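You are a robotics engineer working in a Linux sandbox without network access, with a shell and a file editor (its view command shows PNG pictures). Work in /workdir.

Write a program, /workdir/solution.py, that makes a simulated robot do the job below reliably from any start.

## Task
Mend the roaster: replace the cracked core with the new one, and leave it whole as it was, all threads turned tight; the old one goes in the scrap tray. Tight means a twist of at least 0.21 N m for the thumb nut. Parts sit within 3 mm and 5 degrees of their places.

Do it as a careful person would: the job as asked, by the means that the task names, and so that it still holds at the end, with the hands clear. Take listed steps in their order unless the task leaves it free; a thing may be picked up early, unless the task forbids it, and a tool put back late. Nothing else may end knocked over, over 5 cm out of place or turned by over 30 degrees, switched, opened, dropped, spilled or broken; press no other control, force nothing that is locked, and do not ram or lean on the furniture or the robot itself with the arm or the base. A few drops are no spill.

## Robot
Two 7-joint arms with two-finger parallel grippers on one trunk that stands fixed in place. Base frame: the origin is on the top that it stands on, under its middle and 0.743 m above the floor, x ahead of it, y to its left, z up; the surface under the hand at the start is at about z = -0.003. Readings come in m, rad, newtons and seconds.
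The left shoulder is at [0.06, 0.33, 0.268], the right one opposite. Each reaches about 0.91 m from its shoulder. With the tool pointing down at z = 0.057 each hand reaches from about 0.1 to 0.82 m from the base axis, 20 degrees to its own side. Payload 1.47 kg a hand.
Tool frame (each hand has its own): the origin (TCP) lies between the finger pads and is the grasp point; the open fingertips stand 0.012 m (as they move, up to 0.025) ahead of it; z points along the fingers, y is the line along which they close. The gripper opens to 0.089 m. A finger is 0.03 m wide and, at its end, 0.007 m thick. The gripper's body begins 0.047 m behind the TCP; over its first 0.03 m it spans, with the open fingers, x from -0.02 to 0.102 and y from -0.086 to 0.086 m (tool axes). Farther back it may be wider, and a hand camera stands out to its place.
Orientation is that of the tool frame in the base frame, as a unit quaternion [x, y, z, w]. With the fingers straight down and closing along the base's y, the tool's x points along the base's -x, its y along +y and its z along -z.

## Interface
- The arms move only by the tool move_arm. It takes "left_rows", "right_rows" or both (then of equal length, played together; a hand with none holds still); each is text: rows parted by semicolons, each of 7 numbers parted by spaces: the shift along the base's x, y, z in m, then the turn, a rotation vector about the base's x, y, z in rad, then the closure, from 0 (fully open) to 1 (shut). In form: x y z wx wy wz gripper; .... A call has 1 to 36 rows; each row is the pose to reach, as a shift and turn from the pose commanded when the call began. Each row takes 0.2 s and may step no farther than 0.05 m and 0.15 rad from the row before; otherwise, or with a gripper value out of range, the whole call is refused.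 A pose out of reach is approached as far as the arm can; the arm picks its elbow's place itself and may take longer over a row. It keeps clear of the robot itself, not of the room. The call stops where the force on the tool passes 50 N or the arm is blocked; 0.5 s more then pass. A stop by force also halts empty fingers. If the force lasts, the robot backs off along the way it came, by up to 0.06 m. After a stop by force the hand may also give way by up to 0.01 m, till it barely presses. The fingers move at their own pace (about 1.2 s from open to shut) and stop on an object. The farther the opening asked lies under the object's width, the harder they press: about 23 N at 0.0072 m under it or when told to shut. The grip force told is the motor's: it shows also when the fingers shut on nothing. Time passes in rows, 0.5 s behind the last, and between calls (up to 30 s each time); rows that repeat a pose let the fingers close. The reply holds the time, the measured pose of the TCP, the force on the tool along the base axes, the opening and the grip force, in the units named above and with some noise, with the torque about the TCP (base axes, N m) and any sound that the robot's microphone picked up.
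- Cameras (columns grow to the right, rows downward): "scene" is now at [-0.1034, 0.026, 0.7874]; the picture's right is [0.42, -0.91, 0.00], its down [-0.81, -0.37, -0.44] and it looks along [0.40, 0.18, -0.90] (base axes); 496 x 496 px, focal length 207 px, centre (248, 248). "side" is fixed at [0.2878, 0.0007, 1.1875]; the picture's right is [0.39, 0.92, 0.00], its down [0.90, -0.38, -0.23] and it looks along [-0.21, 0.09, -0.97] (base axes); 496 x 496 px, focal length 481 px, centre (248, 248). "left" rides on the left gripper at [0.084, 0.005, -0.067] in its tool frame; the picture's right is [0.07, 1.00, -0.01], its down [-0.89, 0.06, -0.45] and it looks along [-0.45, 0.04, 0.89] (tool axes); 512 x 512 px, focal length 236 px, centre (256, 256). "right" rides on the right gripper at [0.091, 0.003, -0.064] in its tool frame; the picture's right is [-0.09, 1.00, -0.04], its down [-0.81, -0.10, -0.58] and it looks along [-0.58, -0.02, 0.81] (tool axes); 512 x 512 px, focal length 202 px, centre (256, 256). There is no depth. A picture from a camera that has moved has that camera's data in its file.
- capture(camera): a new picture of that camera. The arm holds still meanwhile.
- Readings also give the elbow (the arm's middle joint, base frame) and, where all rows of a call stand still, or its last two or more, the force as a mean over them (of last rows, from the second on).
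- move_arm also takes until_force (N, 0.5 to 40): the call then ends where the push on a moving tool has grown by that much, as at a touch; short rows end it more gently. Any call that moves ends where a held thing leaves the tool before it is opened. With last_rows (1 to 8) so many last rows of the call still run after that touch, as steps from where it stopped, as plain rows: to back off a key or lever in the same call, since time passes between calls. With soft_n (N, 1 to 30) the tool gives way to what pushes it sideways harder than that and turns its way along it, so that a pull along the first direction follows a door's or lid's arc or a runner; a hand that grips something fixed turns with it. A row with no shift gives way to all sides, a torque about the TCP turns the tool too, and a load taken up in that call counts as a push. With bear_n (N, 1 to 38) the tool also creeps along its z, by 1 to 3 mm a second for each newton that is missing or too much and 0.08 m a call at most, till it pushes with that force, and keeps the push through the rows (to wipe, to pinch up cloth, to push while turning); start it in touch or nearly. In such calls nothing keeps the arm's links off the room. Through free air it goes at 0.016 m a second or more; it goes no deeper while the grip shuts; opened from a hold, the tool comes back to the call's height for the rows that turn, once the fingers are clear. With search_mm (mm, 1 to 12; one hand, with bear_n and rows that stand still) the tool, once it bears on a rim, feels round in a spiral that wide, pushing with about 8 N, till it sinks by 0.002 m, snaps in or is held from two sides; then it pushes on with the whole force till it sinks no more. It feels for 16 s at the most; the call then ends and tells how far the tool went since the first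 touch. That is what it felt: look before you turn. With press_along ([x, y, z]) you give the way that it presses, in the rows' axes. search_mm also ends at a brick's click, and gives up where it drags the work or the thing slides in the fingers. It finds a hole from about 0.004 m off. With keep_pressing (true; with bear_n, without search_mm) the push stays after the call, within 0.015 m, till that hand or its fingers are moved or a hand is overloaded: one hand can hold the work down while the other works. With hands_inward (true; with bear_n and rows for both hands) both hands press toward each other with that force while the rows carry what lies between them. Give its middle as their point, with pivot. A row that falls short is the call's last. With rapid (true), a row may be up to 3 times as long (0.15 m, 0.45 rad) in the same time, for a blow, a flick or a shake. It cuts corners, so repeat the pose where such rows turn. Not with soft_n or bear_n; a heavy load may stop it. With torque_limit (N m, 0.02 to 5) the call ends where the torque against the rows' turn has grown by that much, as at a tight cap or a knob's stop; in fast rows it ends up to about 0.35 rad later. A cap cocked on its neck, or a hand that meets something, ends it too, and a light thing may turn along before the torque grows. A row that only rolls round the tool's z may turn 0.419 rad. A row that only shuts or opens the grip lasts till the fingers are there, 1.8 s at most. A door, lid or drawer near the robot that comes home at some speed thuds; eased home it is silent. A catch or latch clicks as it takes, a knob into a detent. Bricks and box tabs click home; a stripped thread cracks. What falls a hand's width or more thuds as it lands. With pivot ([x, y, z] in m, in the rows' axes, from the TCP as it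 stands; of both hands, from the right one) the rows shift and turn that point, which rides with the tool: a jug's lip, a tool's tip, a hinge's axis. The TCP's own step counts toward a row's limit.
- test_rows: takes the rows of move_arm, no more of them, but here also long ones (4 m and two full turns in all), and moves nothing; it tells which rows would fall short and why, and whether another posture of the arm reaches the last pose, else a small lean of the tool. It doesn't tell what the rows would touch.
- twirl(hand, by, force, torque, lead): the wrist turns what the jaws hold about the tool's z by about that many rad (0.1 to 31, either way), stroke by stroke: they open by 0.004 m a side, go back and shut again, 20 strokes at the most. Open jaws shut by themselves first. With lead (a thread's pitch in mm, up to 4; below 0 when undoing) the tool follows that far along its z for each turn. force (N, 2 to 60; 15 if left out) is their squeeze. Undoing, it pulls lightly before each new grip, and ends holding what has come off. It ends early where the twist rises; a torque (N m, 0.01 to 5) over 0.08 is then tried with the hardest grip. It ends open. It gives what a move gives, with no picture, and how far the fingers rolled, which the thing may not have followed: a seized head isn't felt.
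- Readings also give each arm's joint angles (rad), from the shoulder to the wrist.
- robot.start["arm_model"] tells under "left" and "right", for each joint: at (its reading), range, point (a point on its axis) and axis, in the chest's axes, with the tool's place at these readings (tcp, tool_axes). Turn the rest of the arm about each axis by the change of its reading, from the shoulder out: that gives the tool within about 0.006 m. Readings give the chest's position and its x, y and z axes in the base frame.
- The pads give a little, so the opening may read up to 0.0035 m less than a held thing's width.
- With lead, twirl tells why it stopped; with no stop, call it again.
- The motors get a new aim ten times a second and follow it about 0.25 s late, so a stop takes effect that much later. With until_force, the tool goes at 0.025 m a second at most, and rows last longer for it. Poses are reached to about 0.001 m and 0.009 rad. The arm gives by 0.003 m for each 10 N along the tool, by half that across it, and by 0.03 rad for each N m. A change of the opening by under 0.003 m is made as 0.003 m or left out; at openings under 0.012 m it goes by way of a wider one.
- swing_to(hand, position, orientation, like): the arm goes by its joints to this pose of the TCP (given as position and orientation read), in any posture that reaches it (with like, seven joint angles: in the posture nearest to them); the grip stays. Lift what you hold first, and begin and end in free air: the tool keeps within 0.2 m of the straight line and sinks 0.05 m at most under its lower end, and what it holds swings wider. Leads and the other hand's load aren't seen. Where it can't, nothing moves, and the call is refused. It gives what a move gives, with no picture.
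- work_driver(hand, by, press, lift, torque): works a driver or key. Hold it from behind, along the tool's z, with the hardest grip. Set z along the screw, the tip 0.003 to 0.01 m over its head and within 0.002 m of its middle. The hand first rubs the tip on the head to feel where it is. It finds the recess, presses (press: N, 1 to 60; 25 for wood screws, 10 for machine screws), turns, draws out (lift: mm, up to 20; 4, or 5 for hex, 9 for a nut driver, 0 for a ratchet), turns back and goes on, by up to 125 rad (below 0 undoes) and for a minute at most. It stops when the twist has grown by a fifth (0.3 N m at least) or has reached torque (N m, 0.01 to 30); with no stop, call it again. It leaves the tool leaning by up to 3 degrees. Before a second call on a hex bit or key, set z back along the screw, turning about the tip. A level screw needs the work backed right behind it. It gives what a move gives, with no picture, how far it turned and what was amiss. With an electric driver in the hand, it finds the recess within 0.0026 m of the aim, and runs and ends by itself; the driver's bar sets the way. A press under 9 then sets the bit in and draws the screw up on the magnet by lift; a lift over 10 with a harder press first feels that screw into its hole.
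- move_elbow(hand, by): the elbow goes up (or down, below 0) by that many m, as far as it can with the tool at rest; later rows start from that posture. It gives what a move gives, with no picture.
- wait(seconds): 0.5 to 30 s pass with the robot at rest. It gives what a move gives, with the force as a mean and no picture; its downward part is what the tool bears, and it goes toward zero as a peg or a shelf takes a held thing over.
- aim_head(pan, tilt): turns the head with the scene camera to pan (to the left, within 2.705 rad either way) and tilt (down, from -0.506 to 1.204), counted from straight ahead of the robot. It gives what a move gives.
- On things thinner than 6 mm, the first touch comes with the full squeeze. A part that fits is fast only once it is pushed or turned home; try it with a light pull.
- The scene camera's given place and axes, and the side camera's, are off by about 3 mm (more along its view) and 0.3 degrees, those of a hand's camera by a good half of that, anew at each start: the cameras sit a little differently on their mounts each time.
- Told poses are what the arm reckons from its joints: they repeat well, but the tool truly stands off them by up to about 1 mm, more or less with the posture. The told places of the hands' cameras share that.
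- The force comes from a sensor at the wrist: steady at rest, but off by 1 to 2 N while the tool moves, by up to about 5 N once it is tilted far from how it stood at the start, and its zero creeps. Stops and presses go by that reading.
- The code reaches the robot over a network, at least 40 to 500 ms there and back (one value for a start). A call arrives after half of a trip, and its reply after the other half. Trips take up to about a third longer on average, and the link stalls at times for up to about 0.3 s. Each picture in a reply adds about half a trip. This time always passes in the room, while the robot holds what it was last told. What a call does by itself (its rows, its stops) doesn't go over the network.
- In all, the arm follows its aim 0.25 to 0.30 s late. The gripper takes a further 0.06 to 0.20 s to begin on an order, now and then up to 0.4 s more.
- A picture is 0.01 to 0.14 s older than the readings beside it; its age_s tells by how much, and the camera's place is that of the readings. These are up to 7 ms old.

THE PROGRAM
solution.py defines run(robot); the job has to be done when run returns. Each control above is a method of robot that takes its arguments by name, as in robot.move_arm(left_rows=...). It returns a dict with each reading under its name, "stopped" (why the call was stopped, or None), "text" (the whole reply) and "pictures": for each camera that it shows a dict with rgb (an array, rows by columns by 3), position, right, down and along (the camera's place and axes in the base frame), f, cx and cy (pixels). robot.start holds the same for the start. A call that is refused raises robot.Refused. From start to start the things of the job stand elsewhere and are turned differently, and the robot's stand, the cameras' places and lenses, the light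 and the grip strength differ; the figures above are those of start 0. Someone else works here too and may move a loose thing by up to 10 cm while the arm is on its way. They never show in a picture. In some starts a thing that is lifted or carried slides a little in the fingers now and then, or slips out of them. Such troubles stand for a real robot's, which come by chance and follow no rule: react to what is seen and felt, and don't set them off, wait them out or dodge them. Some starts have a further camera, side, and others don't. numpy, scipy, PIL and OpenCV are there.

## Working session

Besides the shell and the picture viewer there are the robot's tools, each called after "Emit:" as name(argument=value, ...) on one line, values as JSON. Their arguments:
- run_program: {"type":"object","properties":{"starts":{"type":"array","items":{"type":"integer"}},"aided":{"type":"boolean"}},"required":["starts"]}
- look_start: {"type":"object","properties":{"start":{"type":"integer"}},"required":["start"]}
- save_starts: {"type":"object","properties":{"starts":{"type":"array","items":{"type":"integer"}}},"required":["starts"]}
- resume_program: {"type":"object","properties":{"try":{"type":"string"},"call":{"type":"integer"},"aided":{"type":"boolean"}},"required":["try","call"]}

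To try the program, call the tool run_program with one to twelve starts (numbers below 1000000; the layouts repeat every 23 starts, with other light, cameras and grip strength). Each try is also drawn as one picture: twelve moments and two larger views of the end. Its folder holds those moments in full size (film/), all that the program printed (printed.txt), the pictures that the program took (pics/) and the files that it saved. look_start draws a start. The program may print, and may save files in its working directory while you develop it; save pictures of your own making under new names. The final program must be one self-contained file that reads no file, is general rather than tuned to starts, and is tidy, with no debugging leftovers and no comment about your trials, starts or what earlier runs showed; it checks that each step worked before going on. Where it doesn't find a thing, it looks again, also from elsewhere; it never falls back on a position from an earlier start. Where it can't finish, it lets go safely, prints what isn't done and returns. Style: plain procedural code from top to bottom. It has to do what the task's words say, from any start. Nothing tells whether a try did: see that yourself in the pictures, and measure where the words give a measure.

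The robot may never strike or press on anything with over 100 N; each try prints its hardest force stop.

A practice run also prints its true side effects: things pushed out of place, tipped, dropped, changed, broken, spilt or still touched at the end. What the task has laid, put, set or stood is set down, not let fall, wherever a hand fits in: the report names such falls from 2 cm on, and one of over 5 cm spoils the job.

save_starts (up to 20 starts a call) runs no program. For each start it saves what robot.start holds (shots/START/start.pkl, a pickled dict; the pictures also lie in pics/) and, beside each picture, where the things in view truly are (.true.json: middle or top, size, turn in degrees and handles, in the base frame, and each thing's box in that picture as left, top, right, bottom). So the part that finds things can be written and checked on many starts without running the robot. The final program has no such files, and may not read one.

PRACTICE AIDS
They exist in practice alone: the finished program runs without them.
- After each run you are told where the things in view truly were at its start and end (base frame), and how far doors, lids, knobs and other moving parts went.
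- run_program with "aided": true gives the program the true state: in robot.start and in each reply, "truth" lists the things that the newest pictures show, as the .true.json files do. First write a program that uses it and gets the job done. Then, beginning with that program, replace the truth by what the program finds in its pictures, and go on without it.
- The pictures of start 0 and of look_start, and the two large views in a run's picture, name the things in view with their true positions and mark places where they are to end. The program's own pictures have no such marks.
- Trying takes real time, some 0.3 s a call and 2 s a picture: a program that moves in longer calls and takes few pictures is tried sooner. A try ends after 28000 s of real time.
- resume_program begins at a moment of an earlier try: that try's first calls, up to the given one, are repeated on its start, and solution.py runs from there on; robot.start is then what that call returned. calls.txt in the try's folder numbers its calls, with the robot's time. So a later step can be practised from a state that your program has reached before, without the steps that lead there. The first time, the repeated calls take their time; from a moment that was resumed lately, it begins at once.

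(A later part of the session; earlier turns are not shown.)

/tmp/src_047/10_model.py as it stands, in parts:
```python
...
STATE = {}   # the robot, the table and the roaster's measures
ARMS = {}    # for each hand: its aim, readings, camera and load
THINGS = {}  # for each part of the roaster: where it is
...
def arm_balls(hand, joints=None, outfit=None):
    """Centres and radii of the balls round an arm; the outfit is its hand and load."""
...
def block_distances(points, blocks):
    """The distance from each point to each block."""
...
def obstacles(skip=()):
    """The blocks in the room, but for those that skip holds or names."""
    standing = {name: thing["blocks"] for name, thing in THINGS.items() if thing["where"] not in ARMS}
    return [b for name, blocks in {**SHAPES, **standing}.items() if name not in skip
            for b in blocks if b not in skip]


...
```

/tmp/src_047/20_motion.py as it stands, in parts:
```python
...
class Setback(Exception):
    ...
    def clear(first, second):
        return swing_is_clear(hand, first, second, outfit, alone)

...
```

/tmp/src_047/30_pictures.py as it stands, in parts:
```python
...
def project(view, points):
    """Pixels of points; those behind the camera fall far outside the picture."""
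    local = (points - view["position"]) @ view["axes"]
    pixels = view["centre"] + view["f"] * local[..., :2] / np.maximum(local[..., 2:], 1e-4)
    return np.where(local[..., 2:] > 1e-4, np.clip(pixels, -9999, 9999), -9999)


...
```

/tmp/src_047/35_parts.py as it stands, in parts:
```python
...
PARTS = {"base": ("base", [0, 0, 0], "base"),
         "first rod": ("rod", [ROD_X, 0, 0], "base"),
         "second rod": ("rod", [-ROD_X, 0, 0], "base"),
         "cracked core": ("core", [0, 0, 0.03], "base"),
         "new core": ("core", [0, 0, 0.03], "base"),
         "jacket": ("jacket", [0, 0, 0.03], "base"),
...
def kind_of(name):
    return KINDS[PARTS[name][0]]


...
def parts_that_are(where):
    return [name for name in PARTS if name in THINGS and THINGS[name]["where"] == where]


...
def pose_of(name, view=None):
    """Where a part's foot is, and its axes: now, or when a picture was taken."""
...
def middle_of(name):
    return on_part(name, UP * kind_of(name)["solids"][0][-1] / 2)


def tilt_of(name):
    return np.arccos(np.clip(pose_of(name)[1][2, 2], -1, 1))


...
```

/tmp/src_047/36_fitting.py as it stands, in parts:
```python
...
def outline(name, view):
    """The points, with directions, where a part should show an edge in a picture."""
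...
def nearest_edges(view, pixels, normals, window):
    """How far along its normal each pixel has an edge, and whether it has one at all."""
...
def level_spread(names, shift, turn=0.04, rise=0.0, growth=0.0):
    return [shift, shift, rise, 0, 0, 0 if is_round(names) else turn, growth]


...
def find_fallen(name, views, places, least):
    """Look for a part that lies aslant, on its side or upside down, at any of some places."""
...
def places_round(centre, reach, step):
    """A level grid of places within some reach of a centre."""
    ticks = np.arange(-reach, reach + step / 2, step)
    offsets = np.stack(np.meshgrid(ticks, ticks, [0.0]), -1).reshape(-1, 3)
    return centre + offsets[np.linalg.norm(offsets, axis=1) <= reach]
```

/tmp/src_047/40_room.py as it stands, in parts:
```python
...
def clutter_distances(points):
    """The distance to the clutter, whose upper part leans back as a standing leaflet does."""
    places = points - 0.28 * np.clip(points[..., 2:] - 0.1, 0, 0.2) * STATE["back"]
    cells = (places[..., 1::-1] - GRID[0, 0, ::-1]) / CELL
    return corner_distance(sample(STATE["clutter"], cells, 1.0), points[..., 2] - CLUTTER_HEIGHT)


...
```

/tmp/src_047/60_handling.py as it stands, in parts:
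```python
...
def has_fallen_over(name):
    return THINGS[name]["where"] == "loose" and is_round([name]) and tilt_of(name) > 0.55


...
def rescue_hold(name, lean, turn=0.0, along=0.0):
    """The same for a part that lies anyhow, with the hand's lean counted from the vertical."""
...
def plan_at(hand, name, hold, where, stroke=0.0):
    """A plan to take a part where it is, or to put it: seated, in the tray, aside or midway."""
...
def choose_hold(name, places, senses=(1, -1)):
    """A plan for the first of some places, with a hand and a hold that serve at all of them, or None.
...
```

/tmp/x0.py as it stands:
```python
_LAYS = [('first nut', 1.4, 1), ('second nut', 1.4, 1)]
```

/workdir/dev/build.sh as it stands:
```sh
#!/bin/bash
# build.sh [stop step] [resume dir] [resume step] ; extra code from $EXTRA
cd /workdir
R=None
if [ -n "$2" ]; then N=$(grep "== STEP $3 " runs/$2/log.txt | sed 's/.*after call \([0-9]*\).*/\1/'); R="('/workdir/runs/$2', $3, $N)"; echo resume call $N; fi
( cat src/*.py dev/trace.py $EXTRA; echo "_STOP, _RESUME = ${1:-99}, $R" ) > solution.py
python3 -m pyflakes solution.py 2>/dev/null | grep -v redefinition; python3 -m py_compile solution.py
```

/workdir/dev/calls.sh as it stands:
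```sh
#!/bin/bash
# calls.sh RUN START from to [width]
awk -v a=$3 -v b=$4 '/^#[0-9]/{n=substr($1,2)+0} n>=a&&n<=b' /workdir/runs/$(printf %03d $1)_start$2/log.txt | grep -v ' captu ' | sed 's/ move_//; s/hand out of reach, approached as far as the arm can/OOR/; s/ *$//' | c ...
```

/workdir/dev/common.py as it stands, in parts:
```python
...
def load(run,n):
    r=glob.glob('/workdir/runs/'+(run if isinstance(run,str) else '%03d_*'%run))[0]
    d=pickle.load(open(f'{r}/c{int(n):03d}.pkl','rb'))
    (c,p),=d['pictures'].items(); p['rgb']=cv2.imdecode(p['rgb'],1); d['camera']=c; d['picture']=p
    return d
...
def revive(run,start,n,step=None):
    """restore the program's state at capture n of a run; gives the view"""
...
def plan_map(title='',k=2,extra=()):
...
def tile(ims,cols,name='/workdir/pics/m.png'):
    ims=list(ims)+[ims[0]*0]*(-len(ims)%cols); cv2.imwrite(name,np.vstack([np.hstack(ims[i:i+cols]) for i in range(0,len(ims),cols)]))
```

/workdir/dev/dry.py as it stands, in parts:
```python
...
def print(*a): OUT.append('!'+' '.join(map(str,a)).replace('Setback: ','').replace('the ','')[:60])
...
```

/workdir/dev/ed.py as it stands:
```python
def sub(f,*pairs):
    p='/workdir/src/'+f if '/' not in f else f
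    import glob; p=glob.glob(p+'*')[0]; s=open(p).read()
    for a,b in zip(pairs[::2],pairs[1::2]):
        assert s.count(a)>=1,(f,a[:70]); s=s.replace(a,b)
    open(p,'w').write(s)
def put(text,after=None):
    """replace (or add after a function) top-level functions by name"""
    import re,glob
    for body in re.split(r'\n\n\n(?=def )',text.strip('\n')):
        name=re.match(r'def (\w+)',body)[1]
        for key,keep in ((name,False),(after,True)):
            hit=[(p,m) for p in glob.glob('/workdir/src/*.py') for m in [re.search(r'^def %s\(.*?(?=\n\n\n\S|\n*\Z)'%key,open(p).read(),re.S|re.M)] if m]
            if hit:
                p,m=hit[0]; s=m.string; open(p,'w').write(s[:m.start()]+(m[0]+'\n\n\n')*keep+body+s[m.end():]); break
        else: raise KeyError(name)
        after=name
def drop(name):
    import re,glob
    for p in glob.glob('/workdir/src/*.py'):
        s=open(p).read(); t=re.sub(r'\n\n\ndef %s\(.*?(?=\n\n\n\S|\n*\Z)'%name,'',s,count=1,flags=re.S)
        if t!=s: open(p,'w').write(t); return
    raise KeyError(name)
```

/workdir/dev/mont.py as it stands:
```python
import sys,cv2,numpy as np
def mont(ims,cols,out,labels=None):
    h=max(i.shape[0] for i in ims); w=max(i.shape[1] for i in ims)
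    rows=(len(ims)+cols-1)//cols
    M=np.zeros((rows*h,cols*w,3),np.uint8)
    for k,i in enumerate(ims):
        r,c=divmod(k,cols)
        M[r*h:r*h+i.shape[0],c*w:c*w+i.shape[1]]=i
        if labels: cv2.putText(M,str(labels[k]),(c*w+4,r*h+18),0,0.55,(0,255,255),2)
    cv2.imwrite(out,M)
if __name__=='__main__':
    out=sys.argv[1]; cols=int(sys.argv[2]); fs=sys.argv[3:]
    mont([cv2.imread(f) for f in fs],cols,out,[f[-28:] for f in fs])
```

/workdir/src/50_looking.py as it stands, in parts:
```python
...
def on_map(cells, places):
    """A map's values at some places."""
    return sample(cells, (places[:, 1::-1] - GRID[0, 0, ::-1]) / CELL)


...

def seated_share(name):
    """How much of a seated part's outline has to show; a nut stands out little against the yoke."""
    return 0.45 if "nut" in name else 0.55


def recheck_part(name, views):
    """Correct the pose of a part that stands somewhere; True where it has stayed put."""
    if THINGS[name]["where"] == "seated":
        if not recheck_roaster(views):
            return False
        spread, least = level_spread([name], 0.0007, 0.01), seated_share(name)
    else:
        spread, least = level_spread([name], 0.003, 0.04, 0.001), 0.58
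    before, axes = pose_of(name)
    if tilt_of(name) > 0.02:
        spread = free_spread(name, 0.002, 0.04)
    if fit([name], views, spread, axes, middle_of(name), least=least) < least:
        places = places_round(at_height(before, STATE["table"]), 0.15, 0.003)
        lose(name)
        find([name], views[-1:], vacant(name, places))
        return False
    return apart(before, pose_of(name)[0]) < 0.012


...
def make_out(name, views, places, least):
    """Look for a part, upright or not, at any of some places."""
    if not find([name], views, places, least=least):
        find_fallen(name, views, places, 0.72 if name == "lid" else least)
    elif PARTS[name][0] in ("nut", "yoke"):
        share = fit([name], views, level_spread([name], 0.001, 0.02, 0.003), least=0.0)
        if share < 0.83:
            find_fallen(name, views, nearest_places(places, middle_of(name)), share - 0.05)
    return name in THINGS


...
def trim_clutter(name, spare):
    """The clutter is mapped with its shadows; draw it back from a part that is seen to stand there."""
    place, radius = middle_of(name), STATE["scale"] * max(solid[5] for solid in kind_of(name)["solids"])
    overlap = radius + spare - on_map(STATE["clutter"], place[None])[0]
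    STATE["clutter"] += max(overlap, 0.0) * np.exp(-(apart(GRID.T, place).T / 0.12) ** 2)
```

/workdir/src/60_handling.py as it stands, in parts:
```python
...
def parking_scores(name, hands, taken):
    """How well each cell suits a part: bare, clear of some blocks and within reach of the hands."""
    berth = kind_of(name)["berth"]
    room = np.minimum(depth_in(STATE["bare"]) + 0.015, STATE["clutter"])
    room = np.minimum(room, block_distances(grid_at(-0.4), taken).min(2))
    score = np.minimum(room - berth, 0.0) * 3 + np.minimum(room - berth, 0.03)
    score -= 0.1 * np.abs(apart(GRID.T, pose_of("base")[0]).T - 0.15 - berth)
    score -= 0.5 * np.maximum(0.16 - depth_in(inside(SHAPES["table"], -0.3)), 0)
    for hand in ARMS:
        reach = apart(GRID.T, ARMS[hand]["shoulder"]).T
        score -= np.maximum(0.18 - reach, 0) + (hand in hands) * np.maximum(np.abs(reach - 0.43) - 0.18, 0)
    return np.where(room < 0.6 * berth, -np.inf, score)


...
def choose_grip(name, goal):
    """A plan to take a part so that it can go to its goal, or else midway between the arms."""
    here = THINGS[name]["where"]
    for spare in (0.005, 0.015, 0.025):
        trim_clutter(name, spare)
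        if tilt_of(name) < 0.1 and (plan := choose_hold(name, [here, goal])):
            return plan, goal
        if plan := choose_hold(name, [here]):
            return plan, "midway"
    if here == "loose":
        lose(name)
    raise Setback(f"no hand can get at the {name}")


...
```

```bash
cd /workdir && grep -v "^#" runs/052_start81/log.txt | grep -v "None room\|fit lid\|fit second\|fit new\|fit base" | cut -c1-150 | head -70
```

```text
== DROP first nut 1.4 1
== STEP 3 x x after call 125 t
  plan left loose room 0.023 lean 0.45 stroke 0.0 [0.29,0.05,-0.006]
   fit first nut loose 0.96 d[-0.3,0.2,-0.3] err[-0.1,0.,0.8] tilt 0/0.0
   fit first nut loose 0.95 d[0.6,-0.2,-0.7] err[0.5,-0.2,0.2] tilt 0/0.0
  plan left midway room 0.013 lean 0.90 stroke 0.0 [0.28,0.06,-0.006]
   fit first nut left 0.83 d[0.,0.,0.] err[0.3,-3.5,6.9] tilt 26/26.1
== LOST first nut [0.28,0.052,-0.006] [([0.186, 0.075, 0.002], 0), ([0.278, 0.063, 0.008], 90)]
   find first nut False  
   fallen first nut None  
   find first nut False  
   fallen first nut None  
   find first nut False  
   fallen first nut None  
   find first nut False  
   fallen first nut None  
   find first nut False  
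   fallen first nut None  
   find first nut False  
   fallen first nut None  
Setback: the first nut is nowhere to be seen.
   find first nut False  
   fallen first nut None  
   find first nut False  
   fallen first nut None  
   find first nut False  
   fallen first nut None  
   find first nut False  
   fallen first nut None  
   find first nut False  
   fallen first nut None  
   find first nut False  
   fallen first nut None  
Setback: the first nut is nowhere to be seen.
== CRASH Traceback (most recent call last):
  File "solution.py", line 2506, in run
    print('Not done', work(_RESUME[1]))
                      ~~~~^^^^^^^^^^^^
  File "solution.py", line 2404, in work
    if not (do_step(number) or goal in TWISTS and name in parts_that_are("seated")):
            ~~~~~~~^^^^^^^^
  File "solution.py", line 2538, in do_step
    m = middle_of(name); p, a = pose_of(name); R = about(UP * np.pi); set_pose(name, m + R @ (p - m), R @ a)
  File "solution.py", line 908, in middle_of
    return on_part(name, UP * kind_of(name)["solids"][0][-1] / 2)
  File "solution.py", line 903, in on_part
    place, axes = pose_of(name)
                  ~~~~~~~^^^^^^
  File "solution.py", line 894, in pose_of
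    thing = THINGS[name]
            ~~~~~~^^^^^^
KeyError: 'first nut'
```

```bash
cd /workdir && sed -n '/LOST/,$p' runs/052_start81/log.txt | head -32 | cut -c1-110; cat dev/t_fall2.py; cat dev/views.py
```

```text
== LOST first nut [0.28,0.052,-0.006] [([0.186, 0.075, 0.002], 0), ([0.278, 0.063, 0.008], 90)]
  plan left None room 0.025
#145 250.3 swing l [0.1993,0.0551,0.27] y-0.78 F[-0.5,-1.1,0.1] Mz0.0 g0.038/0 q[0.28,-0.76,0.63,2.43,0.42,1.3
#146 250.3 captu l   
#147 252.0 move_ l [0.2701,0.126,0.2699] y-0.78 F[0.2,-0.5,0.2] Mz-0.01 g0.038/0   
#148 252.0 captu l   
  plan left None room 0.025
#149 256.6 swing l [0.3117,0.0953,0.1214] y-3.14 F[0.1,-0.4,-0.1] Mz-0.01 g0.038/0 q[0.63,-0.26,0.13,2.64,0.04
#150 257.6 swing l [0.3117,0.0959,0.0816] y-3.14 F[0.1,-0.8,0.4] Mz-0.01 g0.038/0 q[0.62,-0.15,0.13,2.68,0.03,
#151 257.6 captu l   
#152 258.9 move_ l [0.3117,0.0352,0.0817] y-3.14 F[0.1,-0.6,0.3] Mz0.01 g0.038/0   
#153 258.9 captu l   
   find first nut False  
   fallen first nut None  
  plan left None room 0.025
#154 265.4 swing l cpu4.6 [0.3115,0.0346,0.342] y-3.14 F[-0.1,-1.,-0.4] Mz0.0 g0.038/0 q[0.66,-0.31,0.17,2.02,
#155 269.1 swing l [0.1749,-0.1671,0.2705] y-1.18 F[0.3,-0.4,0.3] Mz-0.02 g0.038/0 q[1.06,0.11,0.3,1.79,-0.04,
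#156 269.1 captu l   
#157 270.6 move_ l [0.2672,-0.1283,0.2703] y-1.18 F[0.4,-0.8,0.1] Mz-0.01 g0.038/0   
#158 270.6 captu l   
  plan left None room 0.025
#159 273.3 swing l [0.267,-0.128,0.3501] y-1.18 F[0.8,-0.5,0.8] Mz-0.02 g0.038/0 q[0.93,0.09,0.24,1.59,-0.02,1
#160 276.7 swing l [0.3101,0.0881,0.162] y-3.14 F[0.3,-0.7,0.4] Mz0.0 g0.038/0 q[0.83,-0.33,-0.06,2.57,-0.03,0
#161 277.9 swing l [0.3099,0.0884,0.081] y-3.14 F[0.3,-0.8,0.3] Mz-0.01 g0.038/0 q[0.83,-0.13,-0.06,2.67,-0.02
#162 277.9 captu l   
#163 279.4 move_ l [0.3095,0.0278,0.0816] y-3.14 F[0.7,-0.6,0.] Mz-0.01 g0.038/0   
#164 279.4 captu l   
   find first nut False  
   fallen first nut None  
  plan left None room 0.025
#165 284.9 swing l cpu4.0 [0.3096,0.0281,0.2117] y-3.14 F[0.4,-0.8,0.9] Mz0.0 g0.038/0 q[0.86,-0.24,0.02,2.34,
#166 288.6 swing l [0.305,0.1856,0.2703] y-0.00 F[0.2,-0.8,0.1] Mz0.0 g0.038/0 q[0.15,-0.71,0.29,2.5,0.2,1.34,
exec(open('/workdir/dev/common.py').read())
look_over=lambda *a:[]
r,s,name=int(sys.argv[1]),int(sys.argv[2]),sys.argv[3]; ims=[];lab=[]
_fit=fit; LOG=[]
def fit(names,views,*a,**k):
    sh=_fit(names,views,*a,**k); LOG.append((sh,tilt_of(names[0]),middle_of(names[0]),THINGS[names[0]],shown(names[0],views))); return sh
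for pair in sys.argv[4:]:
    vs=[revive(r,s,int(n)) for n in pair.split(',')]
    ts=[t for v in vs for t in v['truth'] if t['name']==('thumb nut' if 'nut' in name else TN[name]) and t['tilt']>20]
    t=min(ts,key=lambda t:apart(t['centre'],vs[0]['tcp'])); c=np.array(t['centre'])
    THINGS.pop(name,None); LOG.clear()
    ok=spot_part(name,vs); L=sorted(LOG,key=lambda l:-l[0])
    print(pair,t['tilt'],ok,ok and round(np.degrees(tilt_of(name))),' '.join(f'{l[0]:.2f}@{np.degrees(l[1]):.0f}/{1000*np.linalg.norm(l[2]-c):.0f}/{l[4]:.2f}' for l in L[:6]))
    if not ok and L: THINGS[name]=L[0][3]
    for v in vs:
        im=draw(v,[name] if name in THINGS else [],k=4); u=np.clip((project(v,c[None])[0]*4).astype(int),140,2048-140); ims.append(im[u[1]-140:u[1]+140,u[0]-140:u[0]+140]); lab.append(pair)
mont(ims,4,lab) if 0 else cv2.imwrite('/workdir/pics/m.png',np.vstack([np.hstack((ims+[ims[0]*0]*3)[i:i+4]) for i in range(0,len(ims),4)]))
# views.py COLS run:start:call ...
exec(open('/workdir/dev/common.py').read())
cols=int(sys.argv[1]); ims=[];lab=[]
for a in sys.argv[2:]:
    r,s,n=map(int,a.split(':')); v=revive(r,s,n); im=draw(v,k=2)
    ims.append(cv2.resize(im,(min(1560//cols,780),)*2,interpolation=cv2.INTER_AREA)); lab.append(a)
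mont(ims,cols,'/workdir/pics/m.png',lab)
```

```bash
cd /workdir && python3 dev/t_fall2.py 52 81 "first nut" 146,148 151,153 162,164 2>&1 | tail -8
```

```text
146,148 90 False False 0.49@40/7/1.48 0.49@41/7/1.48 0.48@90/1/2.25 0.46@91/6/2.23 0.46@41/8/1.46 0.45@41/8/1.46
151,153 90 False False 0.54@89/1/1.89 0.54@88/1/1.89 0.47@40/7/1.46 0.45@96/7/1.91 0.45@0/6/1.00 0.45@43/5/1.36
162,164 90 False False 0.59@90/1/1.89 0.57@90/1/1.89 0.50@39/6/1.36 0.50@90/6/1.89 0.50@90/6/1.89 0.49@40/7/1.43
```

View /workdir/pics/m.png

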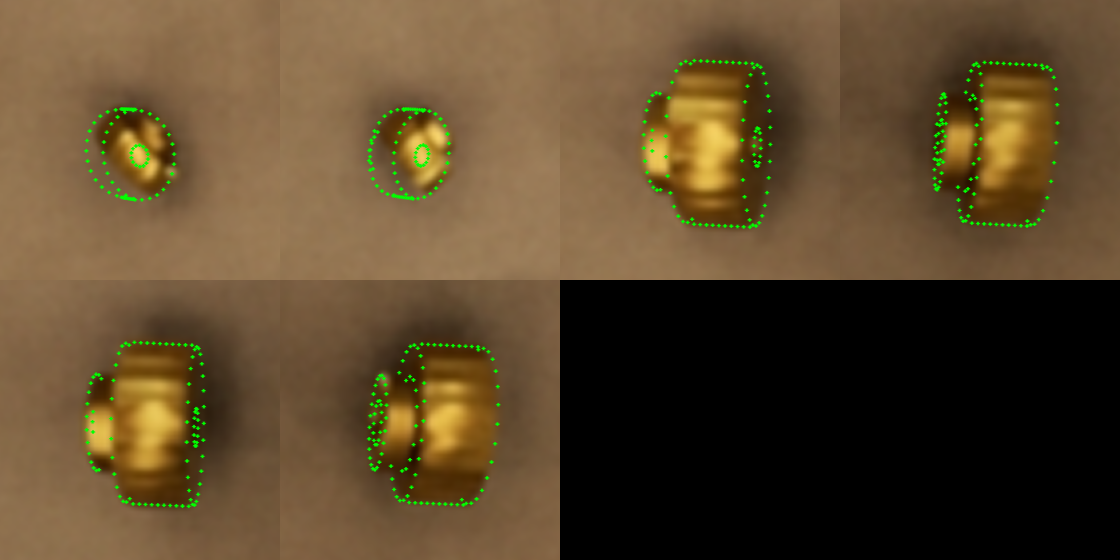

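```bash
cd /workdir && cat src/30_pictures.py | sed -n '1,75p'; cat > /tmp/t.py <<'EOF'
exec(open('/workdir/dev/common.py').read())
name='first nut'; ims=[]
for pair in ((151,153),(162,164)):
    vs=[revive(52,81,n) for n in pair]; THINGS.pop(name,None)
    find_fallen(name,vs,places_round(np.array([.278,.063,STATE['table']]),.012,.003),.4)
    for v in vs:
        R=outline(name,v); u=project(v,R[:,:3]); n=project(v,R[:,:3]+1e-3*R[:,3:])-u; n=n[:,::-1]*[1,-1]/np.linalg.norm(n,axis=1,keepdims=True)
        o,f=nearest_edges(v,u,n,2); print(v['grain'],len(R),f.mean(),np.mean(f*np.exp(-(o/1.2)**2)))
        k=7; c=u.mean(0).astype(int)-28
        im=(255*(np.clip(v['smooth'],0,255)/255)**.6).astype(np.uint8)[c[1]:c[1]+56,c[0]:c[0]+56,::-1]; im=cv2.resize(im,None,fx=k,fy=k,interpolation=cv2.INTER_CUBIC)
        for p,a,b in zip(u,o,f): cv2.circle(im,tuple(np.round((p-c+.5)*k).astype(int).tolist()),1,(0,0,255) if not b else (0,255,0) if abs(a)<.8 else (255,128,0),-1)
        ims.append(im)
tile(ims,4)
EOF
python3 /tmp/t.py
```

```text
# ---------------------------------------------------------------- pictures

def project(view, points):
    """Pixels of points; those behind the camera fall far outside the picture."""
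    local = (points - view["position"]) @ view["axes"]
    pixels = view["centre"] + view["f"] * local[..., :2] / np.maximum(local[..., 2:], 1e-4)
    return np.where(local[..., 2:] > 1e-4, np.clip(pixels, -9999, 9999), -9999)


def rays(view, pixels):
    flat = (np.asarray(pixels, float) - view["centre"]) / view["f"]
    return np.concatenate([flat, np.ones_like(flat[..., :1])], -1) @ view["axes"].T


def on_plane(view, pixels, z):
    """Where the rays through pixels meet the level plane at height z."""
    ray = rays(view, pixels)
    return view["position"] + ray * (z - view["position"][2]) / np.minimum(ray[..., 2:], -1e-3)


def sample(image, pixels, outside=0.0):
    """The image's values at pixels, interpolated."""
    pixels = pixels.astype(np.float32)
    spread = pixels.reshape(-1, pixels.shape[-2], 2)
    values = cv2.remap(image.astype(np.float32, copy=False), spread, None, cv2.INTER_LINEAR,
                       borderValue=(outside,) * 4)
    return values.reshape(pixels.shape[:-1] + image.shape[2:])


def tones(rgb):
    """Log brightness, redness and blueness; the last two barely change with the light."""
    red, green, blue = cv2.split(np.log(rgb + 8))
    return np.dstack([(red + green + blue) / 3, red - green, blue - (red + green) / 2])


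def finger_blocks(gap):
    """Blocks round the fingers and the gripper's body, in tool axes."""
    tip, blocks = tip_reach(gap), [block([0, 0], -0.05, 0.02, 0.045, 0.07, foot=-0.15)]
    for way in (1, -1):
        for top, inner, width in ((0.0, 0.0, 0.0075), (0.012, 0.0, 0.011), (0.03, 0.0, 0.018),
                                  (0.042, 0.002, 0.036), (0.056, 0.002, 0.055)):
            blocks.append(block([0, way * (gap / 2 + inner + width / 2)], tip - top, 0,
                                0.03 + 0.08 * top, width, foot=-0.07))
    return blocks


def covered(view, hits):
    """A mask of the pixels whose rays hit something, by a test on unit rays."""
    rows, columns = view["smooth"].shape[:2]
    ray = rays(view, np.stack(np.meshgrid(np.arange(1.5, columns, 4), np.arange(1.5, rows, 4)), -1))
    mask = hits(ray / np.linalg.norm(ray, axis=2, keepdims=True)).astype(np.float32)
    return cv2.resize(cv2.dilate(mask, np.ones((3, 3))), (columns, rows), interpolation=cv2.INTER_NEAREST) > 0


def robot_balls(camera):
    """Balls round the mast and the arms, leaving out the camera's own hand."""
    balls = [MAST_BALLS[:-1]]
    for hand in ARMS:
        outfit = hand_balls(hand, ARMS[hand]["gap"])
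        centres, radii = arm_balls(hand, outfit=outfit[:0] if hand == camera else outfit)
        balls.append(np.c_[centres[0], 1.1 * radii])
    return np.vstack(balls)


def meets_balls(eye, ray, balls, length=np.inf):
    """Which unit rays from an eye meet a ball within their length."""
    offsets, radii = balls[:, :3] - eye, balls[:, 3]
    distances = np.linalg.norm(offsets, axis=1)
    seen = distances > radii + 0.012
    tangents = np.sqrt(distances[seen] ** 2 - radii[seen] ** 2)
    return ((ray @ offsets[seen].T > tangents) & (tangents < length)).any(-1)


3.852341 94 0.7446808510638298 0.5493355385025996
4.013287 106 0.7830188679245284 0.5461986587509546
3.8452556 95 0.7157894736842105 0.5697029404472153
4.07673 106 0.7075471698113207 0.5642556071599932
```

View /workdir/pics/m.png

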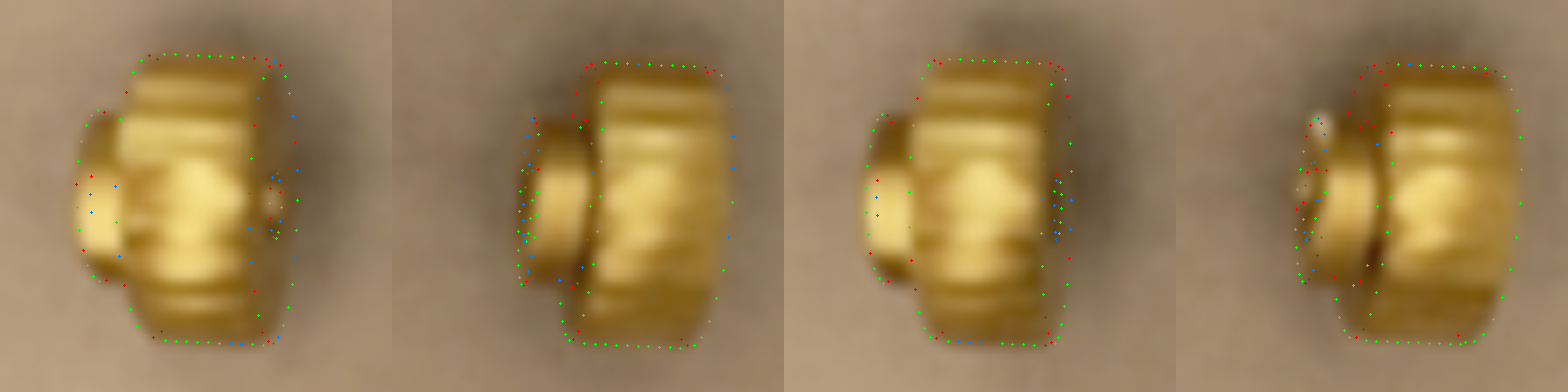

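```bash
cd /workdir && cat > /tmp/e.py <<'EOF'
exec(open('dev/ed.py').read())
sub('50', '''def seated_share(name):
    """How much of a seated part's outline has to show; a nut stands out little against the yoke."""
    return 0.45 if "nut" in name else 0.55
''','''def least_share(name):
    """How much of a part's outline has to show; a nut stands out little on the yoke or on its side."""
    return 0.45 if "nut" in name and (name in parts_that_are("seated") or has_fallen_over(name)) else 0.55
''',
'''        spread, least = level_spread([name], 0.0007, 0.01), seated_share(name)
    else:
        spread, least = level_spread([name], 0.003, 0.04, 0.001), 0.58
    before, axes = pose_of(name)
''','''        spread = level_spread([name], 0.0007, 0.01)
    else:
        spread = level_spread([name], 0.003, 0.04, 0.001)
    (before, axes), least = pose_of(name), least_share(name)
''',
'''0.72 if name == "lid" else least)''','''{"lid": 0.72, "nut": 0.5}.get(PARTS[name][0], least))''')
sub('60','seated_share','least_share')
EOF
python3 /tmp/e.py; EXTRA="/tmp/x0.py dev/x_lay.py" dev/build.sh 99 047_start81 2
```

```text
resume call 125
```

Emit:
resume_program(try="047_start81", call=125, aided=true)

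```text
start 81: the program ran to its end; ended at 751 s after 306 calls; force stops 0; side effects: none; picture: runs/053_start81/film.png
truly, at the start (base frame, m): roaster base middle [0.201, -0.105, 0.093], turned -60.0 degrees; new core middle [0.092, 0.145, 0.061], turned -135.0 degrees; roaster jacket middle [0.206, -0.102, 0.114], turned -60.0 degrees; clamp yoke middle [0.206, -0.102, 0.174], turned -60.0 degrees; roaster lid middle [0.206, -0.102, 0.214], turned -60.0 degrees; thumb nut middle [0.167, -0.033, 0.188], turned -60.0 degrees; thumb nut middle [0.246, -0.171, 0.188], turned -60.0 degrees; scrap tray top [0.14, -0.494, -0.002], turned -91.0 degrees; leaflet middle [0.484, -0.097, 0.131], turned -85.0 degrees
truly, at the end (base frame, m): roaster base middle [0.201, -0.105, 0.093], turned -60.0 degrees; new core middle [0.092, 0.145, 0.061], turned -135.0 degrees; roaster jacket middle [0.206, -0.102, 0.114], turned -60.0 degrees; clamp yoke middle [0.206, -0.102, 0.174], turned -60.0 degrees; roaster lid middle [0.206, -0.102, 0.214], turned -60.0 degrees; thumb nut middle [0.196, 0.092, 0.002], turned -137.0 degrees; thumb nut middle [0.29, 0.069, 0.002], turned -135.0 degrees; scrap tray top [0.14, -0.494, -0.002], turned -91.0 degrees; leaflet middle [0.484, -0.097, 0.131], turned -85.0 degrees; scrap tray middle [0.14, -0.494, 0.009], turned -91.0 degrees; wire basket middle [0.513, 0.306, 0.056], turned -145.0 degrees
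```

```bash
cd /workdir && cat > dev/rec.sh <<'EOF'
#!/bin/bash
# compact log of a recovery test
grep -v "^#[0-9]* [0-9.]* \(captu\|swing\)" runs/$(printf %03d $1)_start${2:-*}/log.txt | awk '!/^#/ || /stopped|OOR|REFUSED/' | grep -v "None room\|fit base\|== STEP" | grep -v "   fit .* loose 0.[6-9].*tilt 0/0" | cut -c1-${W:-140} | sed 's/stroke 0.0 //; s/first nut/n1/; s/second nut/n2/' | head -${N:-70}
EOF
chmod +x dev/rec.sh; dev/rec.sh 53
```

```text
== DROP n1 1.4 1
  plan left loose room 0.023 lean 0.45 [0.29,0.05,-0.006]
  plan left midway room 0.013 lean 0.90 [0.28,0.06,-0.006]
   fit n1 left 0.83 d[-0.2,0.,0.3] err[0.1,-3.1,7.2] tilt 26/25.9
== LOST n1 [0.28,0.052,-0.006] [([0.186, 0.075, 0.002], 0), ([0.283, 0.064, 0.008], 90)]
   find n1 False  
   fallen n1 None  err[0.6,-8.1,15.1] tilt 90/89.2
  plan left loose room 0.025 lean 1.56 [0.283,0.073,0.008]
   fit n1 loose 0.51 d[-0.3,5.2,1.] err[-0.5,14.3,16.] tilt 90/90.2
   fit n1 loose 0.54 d[-0.9,-0.,0.9] err[-1.4,14.3,17.] tilt 90/90.6
  plan left midway room 0.025 lean 0.00 [0.28,0.06,-0.006]
   fit n1 left 0.21 d[0.,0.,0.] err[-0.9,0.1,17.1] tilt 91/89.0
   fit n1 left 0.22 d[0.5,0.,1.] err[-0.4,0.1,18.1] tilt 91/89.0
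   fit n1 left 0.21 d[0.,-0.,0.2] err[-0.3,0.1,18.2] tilt 91/89.0
   fit n1 left 0.21 d[2.1,0.,5.5] err[0.7,0.1,20.7] tilt 91/89.0
   fit n1 left 0.22 d[0.,-0.,0.1] err[0.7,0.1,20.8] tilt 91/89.0
   fit n1 left 0.22 d[-0.1,0.1,-0.4] err[-0.7,0.2,18.6] tilt 91/89.1
   fit n1 left 0.23 d[-0.,-0.,-0.1] err[-0.8,0.2,18.6] tilt 91/89.1
   fit n1 left 0.20 d[1.9,0.,4.4] err[-0.5,0.1,17.8] tilt 91/89.0
   fit n1 left 0.22 d[0.1,-0.,0.1] err[-0.5,0.1,18.] tilt 91/89.0
   fit n1 left 0.21 d[0.5,0.,1.] err[-0.4,0.1,22.] tilt 91/89.2
   fit n1 left 0.21 d[0.,-0.,0.] err[-0.4,0.1,22.1] tilt 91/89.2
   fit n1 left 0.19 d[3.1,0.1,8.9] err[-0.6,0.1,20.9] tilt 91/89.1
   fit n1 left 0.18 d[0.2,-0.,0.7] err[-0.3,0.1,21.5] tilt 91/89.1
   fit n1 left 0.21 d[-0.8,0.,-2.6] err[-2.3,0.1,20.3] tilt 91/89.2
   fit n1 left 0.24 d[-0.,-0.,-0.1] err[-2.3,0.1,20.3] tilt 91/89.2
== LOST n1 [0.28,0.065,-0.006] [([0.186, 0.075, 0.002], 0), ([0.293, 0.065, 0.008], 90)]
   find n1 False  
   fallen n1 None  
   find n1 False  
   fallen n1 None  
   find n1 False  
   fallen n1 None  err[1.,-8.,20.4] tilt 90/87.7
  plan left loose room 0.025 lean 1.53 [0.294,0.057,0.007]
   fit n1 loose 0.59 d[-0.3,-0.3,0.3] err[0.7,-8.3,20.7] tilt 90/87.9
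   fit n1 loose 0.56 d[-0.2,0.2,0.4] err[0.5,-8.2,21.1] tilt 90/87.9
Setback: the n1 has left the left hand.
== LOST n1 [0.293,0.067,0.014] [([0.186, 0.075, 0.002], 0), ([0.291, 0.067, 0.007], 90)]
   find n1 False  
   fallen n1 None  
   find n1 False  
   fallen n1 None  err[0.7,-7.7,20.5] tilt 90/89.3
  plan left loose room 0.025 lean 1.56 [0.292,0.059,0.008]
   fit n1 loose 0.47 d[0.,-0.4,0.1] err[0.7,-8.1,20.6] tilt 90/89.4
   fit n1 loose 0.47 d[-0.3,0.1,0.6] err[0.4,-8.,21.2] tilt 90/89.5
#237 403.6 move_ l [0.2815,0.0696,0.118] y-3.11 F[-0.2,-0.6,0.2] Mz-0.01 g0.0/17 err[-63.6,-1.2,110.8]t90/89.6  stopped in row 5 (left hand)
Setback: the left arm was stopped in row 5 (left hand): the held thing left the tool; the commanded pose is now the measured one.
== LOST n1 [0.291,0.07,0.099] [([0.186, 0.075, 0.002], 0), ([0.355, 0.071, 0.008], 90)]
   find n1 False  
   fallen n1 None  err[1.5,-8.2,20.2] tilt 90/88.8
  plan left loose room 0.013 lean 1.55 [0.356,0.063,0.008]
   fit n1 loose 0.67 d[-0.5,-0.3,0.5] err[1.,-8.5,20.7] tilt 90/88.5
   fit n1 loose 0.62 d[-0.7,0.1,0.3] err[0.3,-8.4,21.] tilt 90/88.3
  plan left midway room 0.025 lean 0.00 [0.29,0.06,-0.006]
   fit n1 left 0.28 d[0.,0.,0.] err[-0.3,-0.2,22.4] tilt 91/89.0
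   fit n1 left 0.29 d[-0.1,-0.,-0.4] err[-0.5,-0.2,22.] tilt 91/88.9
   fit n1 left 0.32 d[0.,-0.,0.] err[-0.4,-0.2,22.] tilt 91/88.9
   fit n1 left 0.35 d[1.7,0.,1.8] err[0.9,-0.2,22.2] tilt 91/89.0
   fit n1 left 0.35 d[0.1,0.,-0.] err[0.9,-0.2,22.1] tilt 91/89.0
   fit n1 left 0.33 d[0.3,0.1,-0.3] err[0.,-0.1,24.1] tilt 91/88.9
   fit n1 left 0.34 d[-0.,0.,-0.] err[0.,-0.1,24.1] tilt 91/88.8
   fit n1 left 0.31 d[1.4,0.,2.2] err[-0.3,-0.2,20.7] tilt 91/89.1
   fit n1 left 0.29 d[0.1,0.,0.] err[-0.2,-0.2,20.7] tilt 91/89.1
   fit n1 left 0.31 d[-0.4,0.,-1.1] err[-1.,-0.2,25.3] tilt 91/88.9
   fit n1 left 0.31 d[-0.,0.,-0.] err[-1.,-0.2,25.3] tilt 91/88.9
   fit n1 left 0.30 d[0.9,-0.,0.8] err[-2.,-0.2,17.7] tilt 91/89.3
   fit n1 left 0.31 d[0.,-0.,-0.] err[-2.,-0.2,17.7] tilt 91/89.3
   fit n1 left 0.32 d[-0.8,0.1,-4.7] err[-2.1,-0.1,23.7] tilt 91/88.8
   fit n1 left 0.34 d[0.,0.,-0.] err[-2.1,-0.1,23.7] tilt 91/88.8
== LOST n1 [0.294,0.055,-0.006] [([0.186, 0.075, 0.002], 0), ([0.294, 0.054, 0.008], 90)]
```

```bash
cd /workdir && sed -i 's/grep -v "None room/grep -v "   fit\\|find .* False\\|fallen .* None  $\\|None room/' dev/rec.sh; N=100 dev/rec.sh 53
```

```text
== DROP n1 1.4 1
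  plan left loose room 0.023 lean 0.45 [0.29,0.05,-0.006]
  plan left midway room 0.013 lean 0.90 [0.28,0.06,-0.006]
== LOST n1 [0.28,0.052,-0.006] [([0.186, 0.075, 0.002], 0), ([0.283, 0.064, 0.008], 90)]
   fallen n1 None  err[0.6,-8.1,15.1] tilt 90/89.2
  plan left loose room 0.025 lean 1.56 [0.283,0.073,0.008]
  plan left midway room 0.025 lean 0.00 [0.28,0.06,-0.006]
== LOST n1 [0.28,0.065,-0.006] [([0.186, 0.075, 0.002], 0), ([0.293, 0.065, 0.008], 90)]
   fallen n1 None  err[1.,-8.,20.4] tilt 90/87.7
  plan left loose room 0.025 lean 1.53 [0.294,0.057,0.007]
Setback: the n1 has left the left hand.
== LOST n1 [0.293,0.067,0.014] [([0.186, 0.075, 0.002], 0), ([0.291, 0.067, 0.007], 90)]
   fallen n1 None  err[0.7,-7.7,20.5] tilt 90/89.3
  plan left loose room 0.025 lean 1.56 [0.292,0.059,0.008]
#237 403.6 move_ l [0.2815,0.0696,0.118] y-3.11 F[-0.2,-0.6,0.2] Mz-0.01 g0.0/17 err[-63.6,-1.2,110.8]t90/89.6  stopped in row 5 (left hand)
Setback: the left arm was stopped in row 5 (left hand): the held thing left the tool; the commanded pose is now the measured one.
== LOST n1 [0.291,0.07,0.099] [([0.186, 0.075, 0.002], 0), ([0.355, 0.071, 0.008], 90)]
   fallen n1 None  err[1.5,-8.2,20.2] tilt 90/88.8
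  plan left loose room 0.013 lean 1.55 [0.356,0.063,0.008]
  plan left midway room 0.025 lean 0.00 [0.29,0.06,-0.006]
== LOST n1 [0.294,0.055,-0.006] [([0.186, 0.075, 0.002], 0), ([0.294, 0.054, 0.008], 90)]
   fallen n1 None  err[0.7,-7.7,20.6] tilt 90/89.0
  plan left loose room 0.025 lean 1.55 [0.295,0.046,0.008]
  plan left midway room 0.025 lean 0.00 [0.29,0.06,-0.006]
== LOST n1 [0.29,0.055,-0.006] [([0.186, 0.075, 0.002], 0), ([0.289, 0.055, 0.007], 90)]
   fallen n1 None  err[-0.3,-8.9,20.5] tilt 90/89.9
  plan left loose room 0.008 lean 1.15 [0.289,0.046,0.007]
  plan left midway room 0.012 lean 0.90 [0.29,0.06,-0.006]
== LOST n1 [0.29,0.067,-0.006] [([0.186, 0.075, 0.002], 0), ([0.29, 0.069, 0.002], 0)]
   find n1 True [0.2905,0.0688,-0.0066] err[0.5,-0.2,0.4] tilt 0/0.0
== RECOVERED True err[0.7,-0.2,-0.2] tilt 0/0.0
== DROP n2 1.4 1
  plan left loose room 0.025 lean 0.45 [0.185,0.075,-0.006]
  plan left midway room 0.002 lean 1.05 [0.13,0.045,-0.006]
== LOST n2 [0.126,0.04,-0.006] [([0.131, 0.05, 0.008], 90), ([0.29, 0.069, 0.002], 0)]
   fallen n2 None  err[-166.,-24.4,15.2] tilt 0/88.1
  plan left loose room 0.007 lean 1.54 [0.137,0.056,0.008]
  plan left midway room 0.008 lean 1.05 [0.13,0.045,-0.006]
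== LOST n2 [0.142,0.039,-0.006] [([0.174, 0.071, 0.008], 90), ([0.29, 0.069, 0.002], 0)]
   fallen n2 None  err[-5.1,6.8,14.8] tilt 90/89.6
  plan left loose room 0.007 lean 1.34 [0.169,0.078,0.008]
  plan left midway room 0.002 lean 1.05 [0.19,0.085,-0.006]
== LOST n2 [0.195,0.09,-0.006] [([0.196, 0.092, 0.002], 0), ([0.29, 0.069, 0.002], 0)]
   find n2 True [0.1964,0.0913,-0.0065] err[0.4,-0.7,0.5] tilt 0/0.0
== RECOVERED True err[0.4,-1.,0.] tilt 0/0.0
```

```bash
cd /workdir && grep -n -B7 "has left the left" runs/053_start81/log.txt | cut -c1-150; dev/calls.sh 53 81 230 237 150; grep -A1 "g0.03[78][0-9]*/0 until=3.0" runs/053_start81/log.txt | grep -v "until\|--" | cut -c1-110
```

```text
125-#202 346.5 move_ l [0.2829,0.0661,0.081] y-3.10 F[0.2,-0.4,0.3] Mz-0.01 g0.038/0   
126-#203 346.5 captu l   
127-   fit first nut loose 0.56 d[-0.2,0.2,0.4] err[0.5,-8.2,21.1] tilt 90/87.9
128-#204 347.7 move_ l [0.283,0.0663,0.0809] y-3.12 F[0.6,-0.3,0.3] Mz0.0 g0.038/0   
129-#205 351.2 move_ l [0.2831,0.067,0.0279] y-3.12 F[0.2,-0.3,0.2] Mz0.0 g0.038/0 until=3.0  
130-#206 352.7 move_ l [0.2831,0.0669,0.0278] y-3.12 F[0.2,-0.4,0.5] Mz0.0 g0.0172/28   
131-#207 353.7 move_ l [0.283,0.0672,0.034] y-3.12 F[0.,0.1,-0.4] Mz0.01 g0.0172/4 err[2.1,0.4,27.3]t90/87.9 until=9.0  
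132:Setback: the first nut has left the left hand.
   fit first nut loose 0.47 d[0.,-0.4,0.1] err[0.7,-8.1,20.6] tilt 90/89.4
#231 394.8 l [0.2817,0.0688,0.0807] y-3.10 F[0.,-0.5,0.4] Mz0.0 g0.038/0
   fit first nut loose 0.47 d[-0.3,0.1,0.6] err[0.4,-8.,21.2] tilt 90/89.5
#233 396.0 l [0.2814,0.069,0.0804] y-3.11 F[-0.2,-0.6,0.4] Mz-0.01 g0.038/0
#234 399.5 l [0.2812,0.0696,0.0274] y-3.11 F[0.8,-0.8,0.] Mz0.01 g0.038/0 until=3.0
#235 400.9 l [0.2812,0.0696,0.0274] y-3.11 F[0.6,-0.6,0.2] Mz0.0 g0.0172/27
#236 402.0 l [0.2811,0.0692,0.0334] y-3.11 F[0.4,-1.,-0.8] Mz-0.01 g0.0172/28 err[-0.,-0.6,21.1]t90/89.5 until=9.0
#237 403.6 l [0.2815,0.0696,0.118] y-3.11 F[-0.2,-0.6,0.2] Mz-0.01 g0.0/17 err[-63.6,-1.2,110.8]t90/89.6  stopped in row 5 (left hand): the held thing
Setback: the left arm was stopped in row 5 (left hand): the held thing left the tool; the commanded pose is now the measured one.
== LOST first nut [0.291,0.07,0.099] [([0.186, 0.075, 0.002], 0), ([0.355, 0.071, 0.008], 90)]
#133 227.1 move_ l [0.2801,0.0539,0.0245] y2.75 F[-0.1,-0.5,0.2] Mz-0.02 g0.0288/28   
#161 275.7 move_ l [0.2724,0.0664,0.0296] y-3.10 F[0.3,-0.7,0.4] Mz0.01 g0.0172/28   
#206 352.7 move_ l [0.2831,0.0669,0.0278] y-3.12 F[0.2,-0.4,0.5] Mz0.0 g0.0172/28   
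#235 400.9 move_ l [0.2812,0.0696,0.0274] y-3.11 F[0.6,-0.6,0.2] Mz0.0 g0.0172/27   
#257 440.7 move_ l [0.3396,0.0712,0.0255] y-3.03 F[0.2,-0.8,0.5] Mz0.01 g0.0172/28   
#295 506.6 move_ l [0.2849,0.0568,0.0277] y-3.13 F[0.1,-0.6,0.5] Mz-0.01 g0.0172/28   
#322 552.5 move_ l [0.2887,0.0713,0.0253] y1.57 F[0.2,-0.6,1.1] Mz-0.05 g0.028/28   
#353 606.6 move_ l [0.1955,0.0795,0.0247] y0.39 F[0.7,-0.9,0.8] Mz-0.07 g0.0288/28   
#381 662.6 move_ l [0.1333,0.0606,0.0277] y-1.60 F[0.1,-0.8,0.8] Mz-0.01 g0.0172/28   
#410 714.4 move_ l [0.183,0.0624,0.0268] y-0.79 F[0.7,-0.8,1.] Mz0.0 g0.0288/27   
```

```bash
cd /workdir && ls runs/053_start81 | grep '^c\(19\|20\)' | tr '\n' ' '; cat > /tmp/t.py <<'EOF'
exec(open('/workdir/dev/common.py').read())
import shutil
revive(47,81,0,2)
d=load('053_start81',203); THINGS.clear(); THINGS.update(d['THINGS']); ARMS.update(d['ARMS'])
name='first nut'; print(pose_of(name), on_map(STATE['clutter'],middle_of(name)[None]))
for lean in (.42,.22,0,-.3):
  for hand in ARMS:
    p=plan_at(hand,name,rescue_hold(name,lean),'loose'); print(lean,hand,p and (round(p['room'],4),p['sweep'][-1].round(2)))
    if p:
        c,r=arm_balls(hand,p['sweep'][-1],p['outfit']); g=np.minimum(block_distances(c,obstacles(p['skip'])).min(2),clutter_distances(c))[0]-r; g2=block_distances(c,obstacles()).min(2)[0]-r
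        print('   ',g[6:].argmin()+6,g[6:].min(), g2[38:45].min())
cv2.imwrite('/workdir/pics/m.png',plan_map())
EOF
python3 /tmp/t.py
```

```text
c192.pkl c194.pkl c197.pkl c199.pkl c201.pkl c203.pkl (array([0.2937, 0.0567, 0.0077]), array([[ 0.0021,  0.9993, -0.0379],
       [-0.0366,  0.0379,  0.9986],
       [ 0.9993, -0.0007,  0.0367]])) [0.0667]
0.42 left None
0.42 right None
0.22 left None
0.22 right None
0 left None
0 right None
-0.3 left None
-0.3 right None
```

```bash
cd /workdir && grep -h -B3 "== LOST" runs/047_start75/log.txt runs/036_start0/log.txt runs/045_start5[27]/log.txt runs/039_start3[13]/log.txt runs/043_start42/log.txt runs/045_start60/log.txt | grep "^#.* g0" | sed 's/ q\[.*dq/ dq/' | cut -c1-130
```

```text
#119 218.8 move_ l [0.1862,0.201,0.2067] y1.82 F[-0.1,-0.2,-0.2] Mz-0.01 g0.0247/28 err[0.2,-0.1,0.3]t0/0.0 until=9.0  
#120 220.0 move_ l [0.1862,0.2014,0.2421] y1.82 F[0.,-0.3,0.1] Mz-0.01 g0.0247/0 err[0.2,-0.7,3.7]t1/0.0   
#228 391.3 move_ l [0.1946,0.1314,0.1466] y1.96 F[-0.5,-0.2,-2.5] Mz-0.01 g0.0562/28 err[-0.3,0.3,0.]t0/0.0 until=9.0  
#229 393.0 move_ l [0.1954,0.1309,0.234] y1.96 F[-0.3,-0.4,0.] Mz-0.01 g0.0141/2 err[1.2,-0.4,101.4]t0/0.4  stopped in row 5 (left
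#484 817.8 move_ l [0.2298,0.005,0.0315] y-2.75 F[-0.2,0.2,-0.1] Mz-0.01 g0.0264/22 err[-0.1,0.,0.5]t0/0.0 until=9.0  
#485 819.3 move_ l [0.2294,0.0049,0.0982] y-2.75 F[0.,0.,0.3] Mz-0.01 g0.0/18 err[0.5,-0.1,73.2]t0/0.1  stopped in row 5 (left han
#256 467.0 swing l [-0.2999,0.3593,0.3627] y-0.93 F[-0.2,-0.6,0.3] Mz0.0 g0.0887/0 dq0.00   
#257 469.2 swing r [0.4263,-0.23,0.4932] y2.35 F[-0.1,0.4,0.4] Mz0.01 g0.0236/1 dq0.04 err[-158.9,-186.5,358.4]t89/0.6  stopped (r
#563 871.1 swing r [0.2172,-0.0118,0.235] y2.49 F[-1.5,2.,3.9] Mz0.0 g0.0/21 dq0.26 err[-31.9,-0.2,223.1]t41/2.1  stopped (right h
#188 358.4 swing l [0.1684,0.0939,0.3286] y1.41 F[0.1,0.6,-0.9] Mz0.0 g0.0/16 dq0.12 err[2.3,10.7,134.7]t8/0.5  stopped (left hand
#379 685.7 move_ r [0.254,0.3354,0.0248] y-0.00 F[0.3,0.,-0.7] Mz0.01 g0.0252/28 err[-0.3,0.1,-0.7]t0/0.2 until=9.0  
#380 687.5 move_ r [0.2542,0.3354,0.0976] y-0.00 F[0.5,0.1,0.2] Mz0.0 g0.0/19 err[4.,0.2,78.3]t0/0.1  stopped in row 5 (right hand
#179 290.9 move_ l [0.2468,0.0764,0.1896] y1.83 F[0.2,-0.1,-0.5] Mz0.02 g0.0265/24   
#180 293.5 move_ l [0.2467,0.0766,0.2147] y1.83 F[-0.3,0.4,-0.6] Mz0.0 g0.0/9 err[0.7,-0.1,24.3]t0/0.1 until=9.0 stopped in row 9 
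#449 768.0 move_ l [0.022,-0.2397,0.087] y1.77 F[-0.3,-0.2,-0.9] Mz0.08 g0.0381/0   {'left hand out of reach, approached as far as
#291 489.8 move_ r [0.3619,-0.5297,0.0478] y0.00 F[-0.7,-0.3,-0.6] Mz-0.01 g0.044/0   
#325 538.7 move_ r [0.3235,0.0099,0.0517] y2.74 F[-0.1,-0.3,-1.6] Mz0.0 g0.0224/28 err[0.3,-0.,-0.7]t0/0.0 until=9.0  
#326 540.3 move_ r [0.3242,0.0103,0.1317] y2.74 F[-0.2,-0.3,-0.6] Mz0.0 g0.0/23 err[-8.9,-32.5,85.3]t0/0.2  stopped in row 5 (righ
```

```bash
cd /workdir && cat > /tmp/e.py <<'EOF'
exec(open('dev/ed.py').read())
sub('60', '''    """How well each cell suits a part: bare, clear of some blocks and within reach of the hands."""
    berth = kind_of(name)["berth"]
''','''    """How well each cell suits a part: bare, clear of some blocks and within reach of the hands.

    Between both hands it is to have room for a hand from any side.
    """
    berth = max(kind_of(name)["berth"], 0.11 * (len(hands) > 1))
''',
'''np.where(room < 0.6 * berth, -np.inf, score)''','''np.where(room < 0.6 * kind_of(name)["berth"], -np.inf, score)''',
'''    here = THINGS[name]["where"]
    for spare in (0.005, 0.015, 0.025):
        trim_clutter(name, spare)
        if tilt_of(name) < 0.1 and (plan := choose_hold(name, [here, goal])):
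            return plan, goal
''','''    here, errand = THINGS[name]["where"], goal if tilt_of(name) < 0.1 else "midway"
    for spare in (0.005, 0.015, 0.025):
        trim_clutter(name, spare)
        if tilt_of(name) < 1.7 and (plan := choose_hold(name, [here, errand])):
            return plan, errand
''')
EOF
python3 /tmp/e.py; EXTRA="/tmp/x0.py dev/x_lay.py" dev/build.sh 99 047_start81 2
```

```text
resume call 125
```

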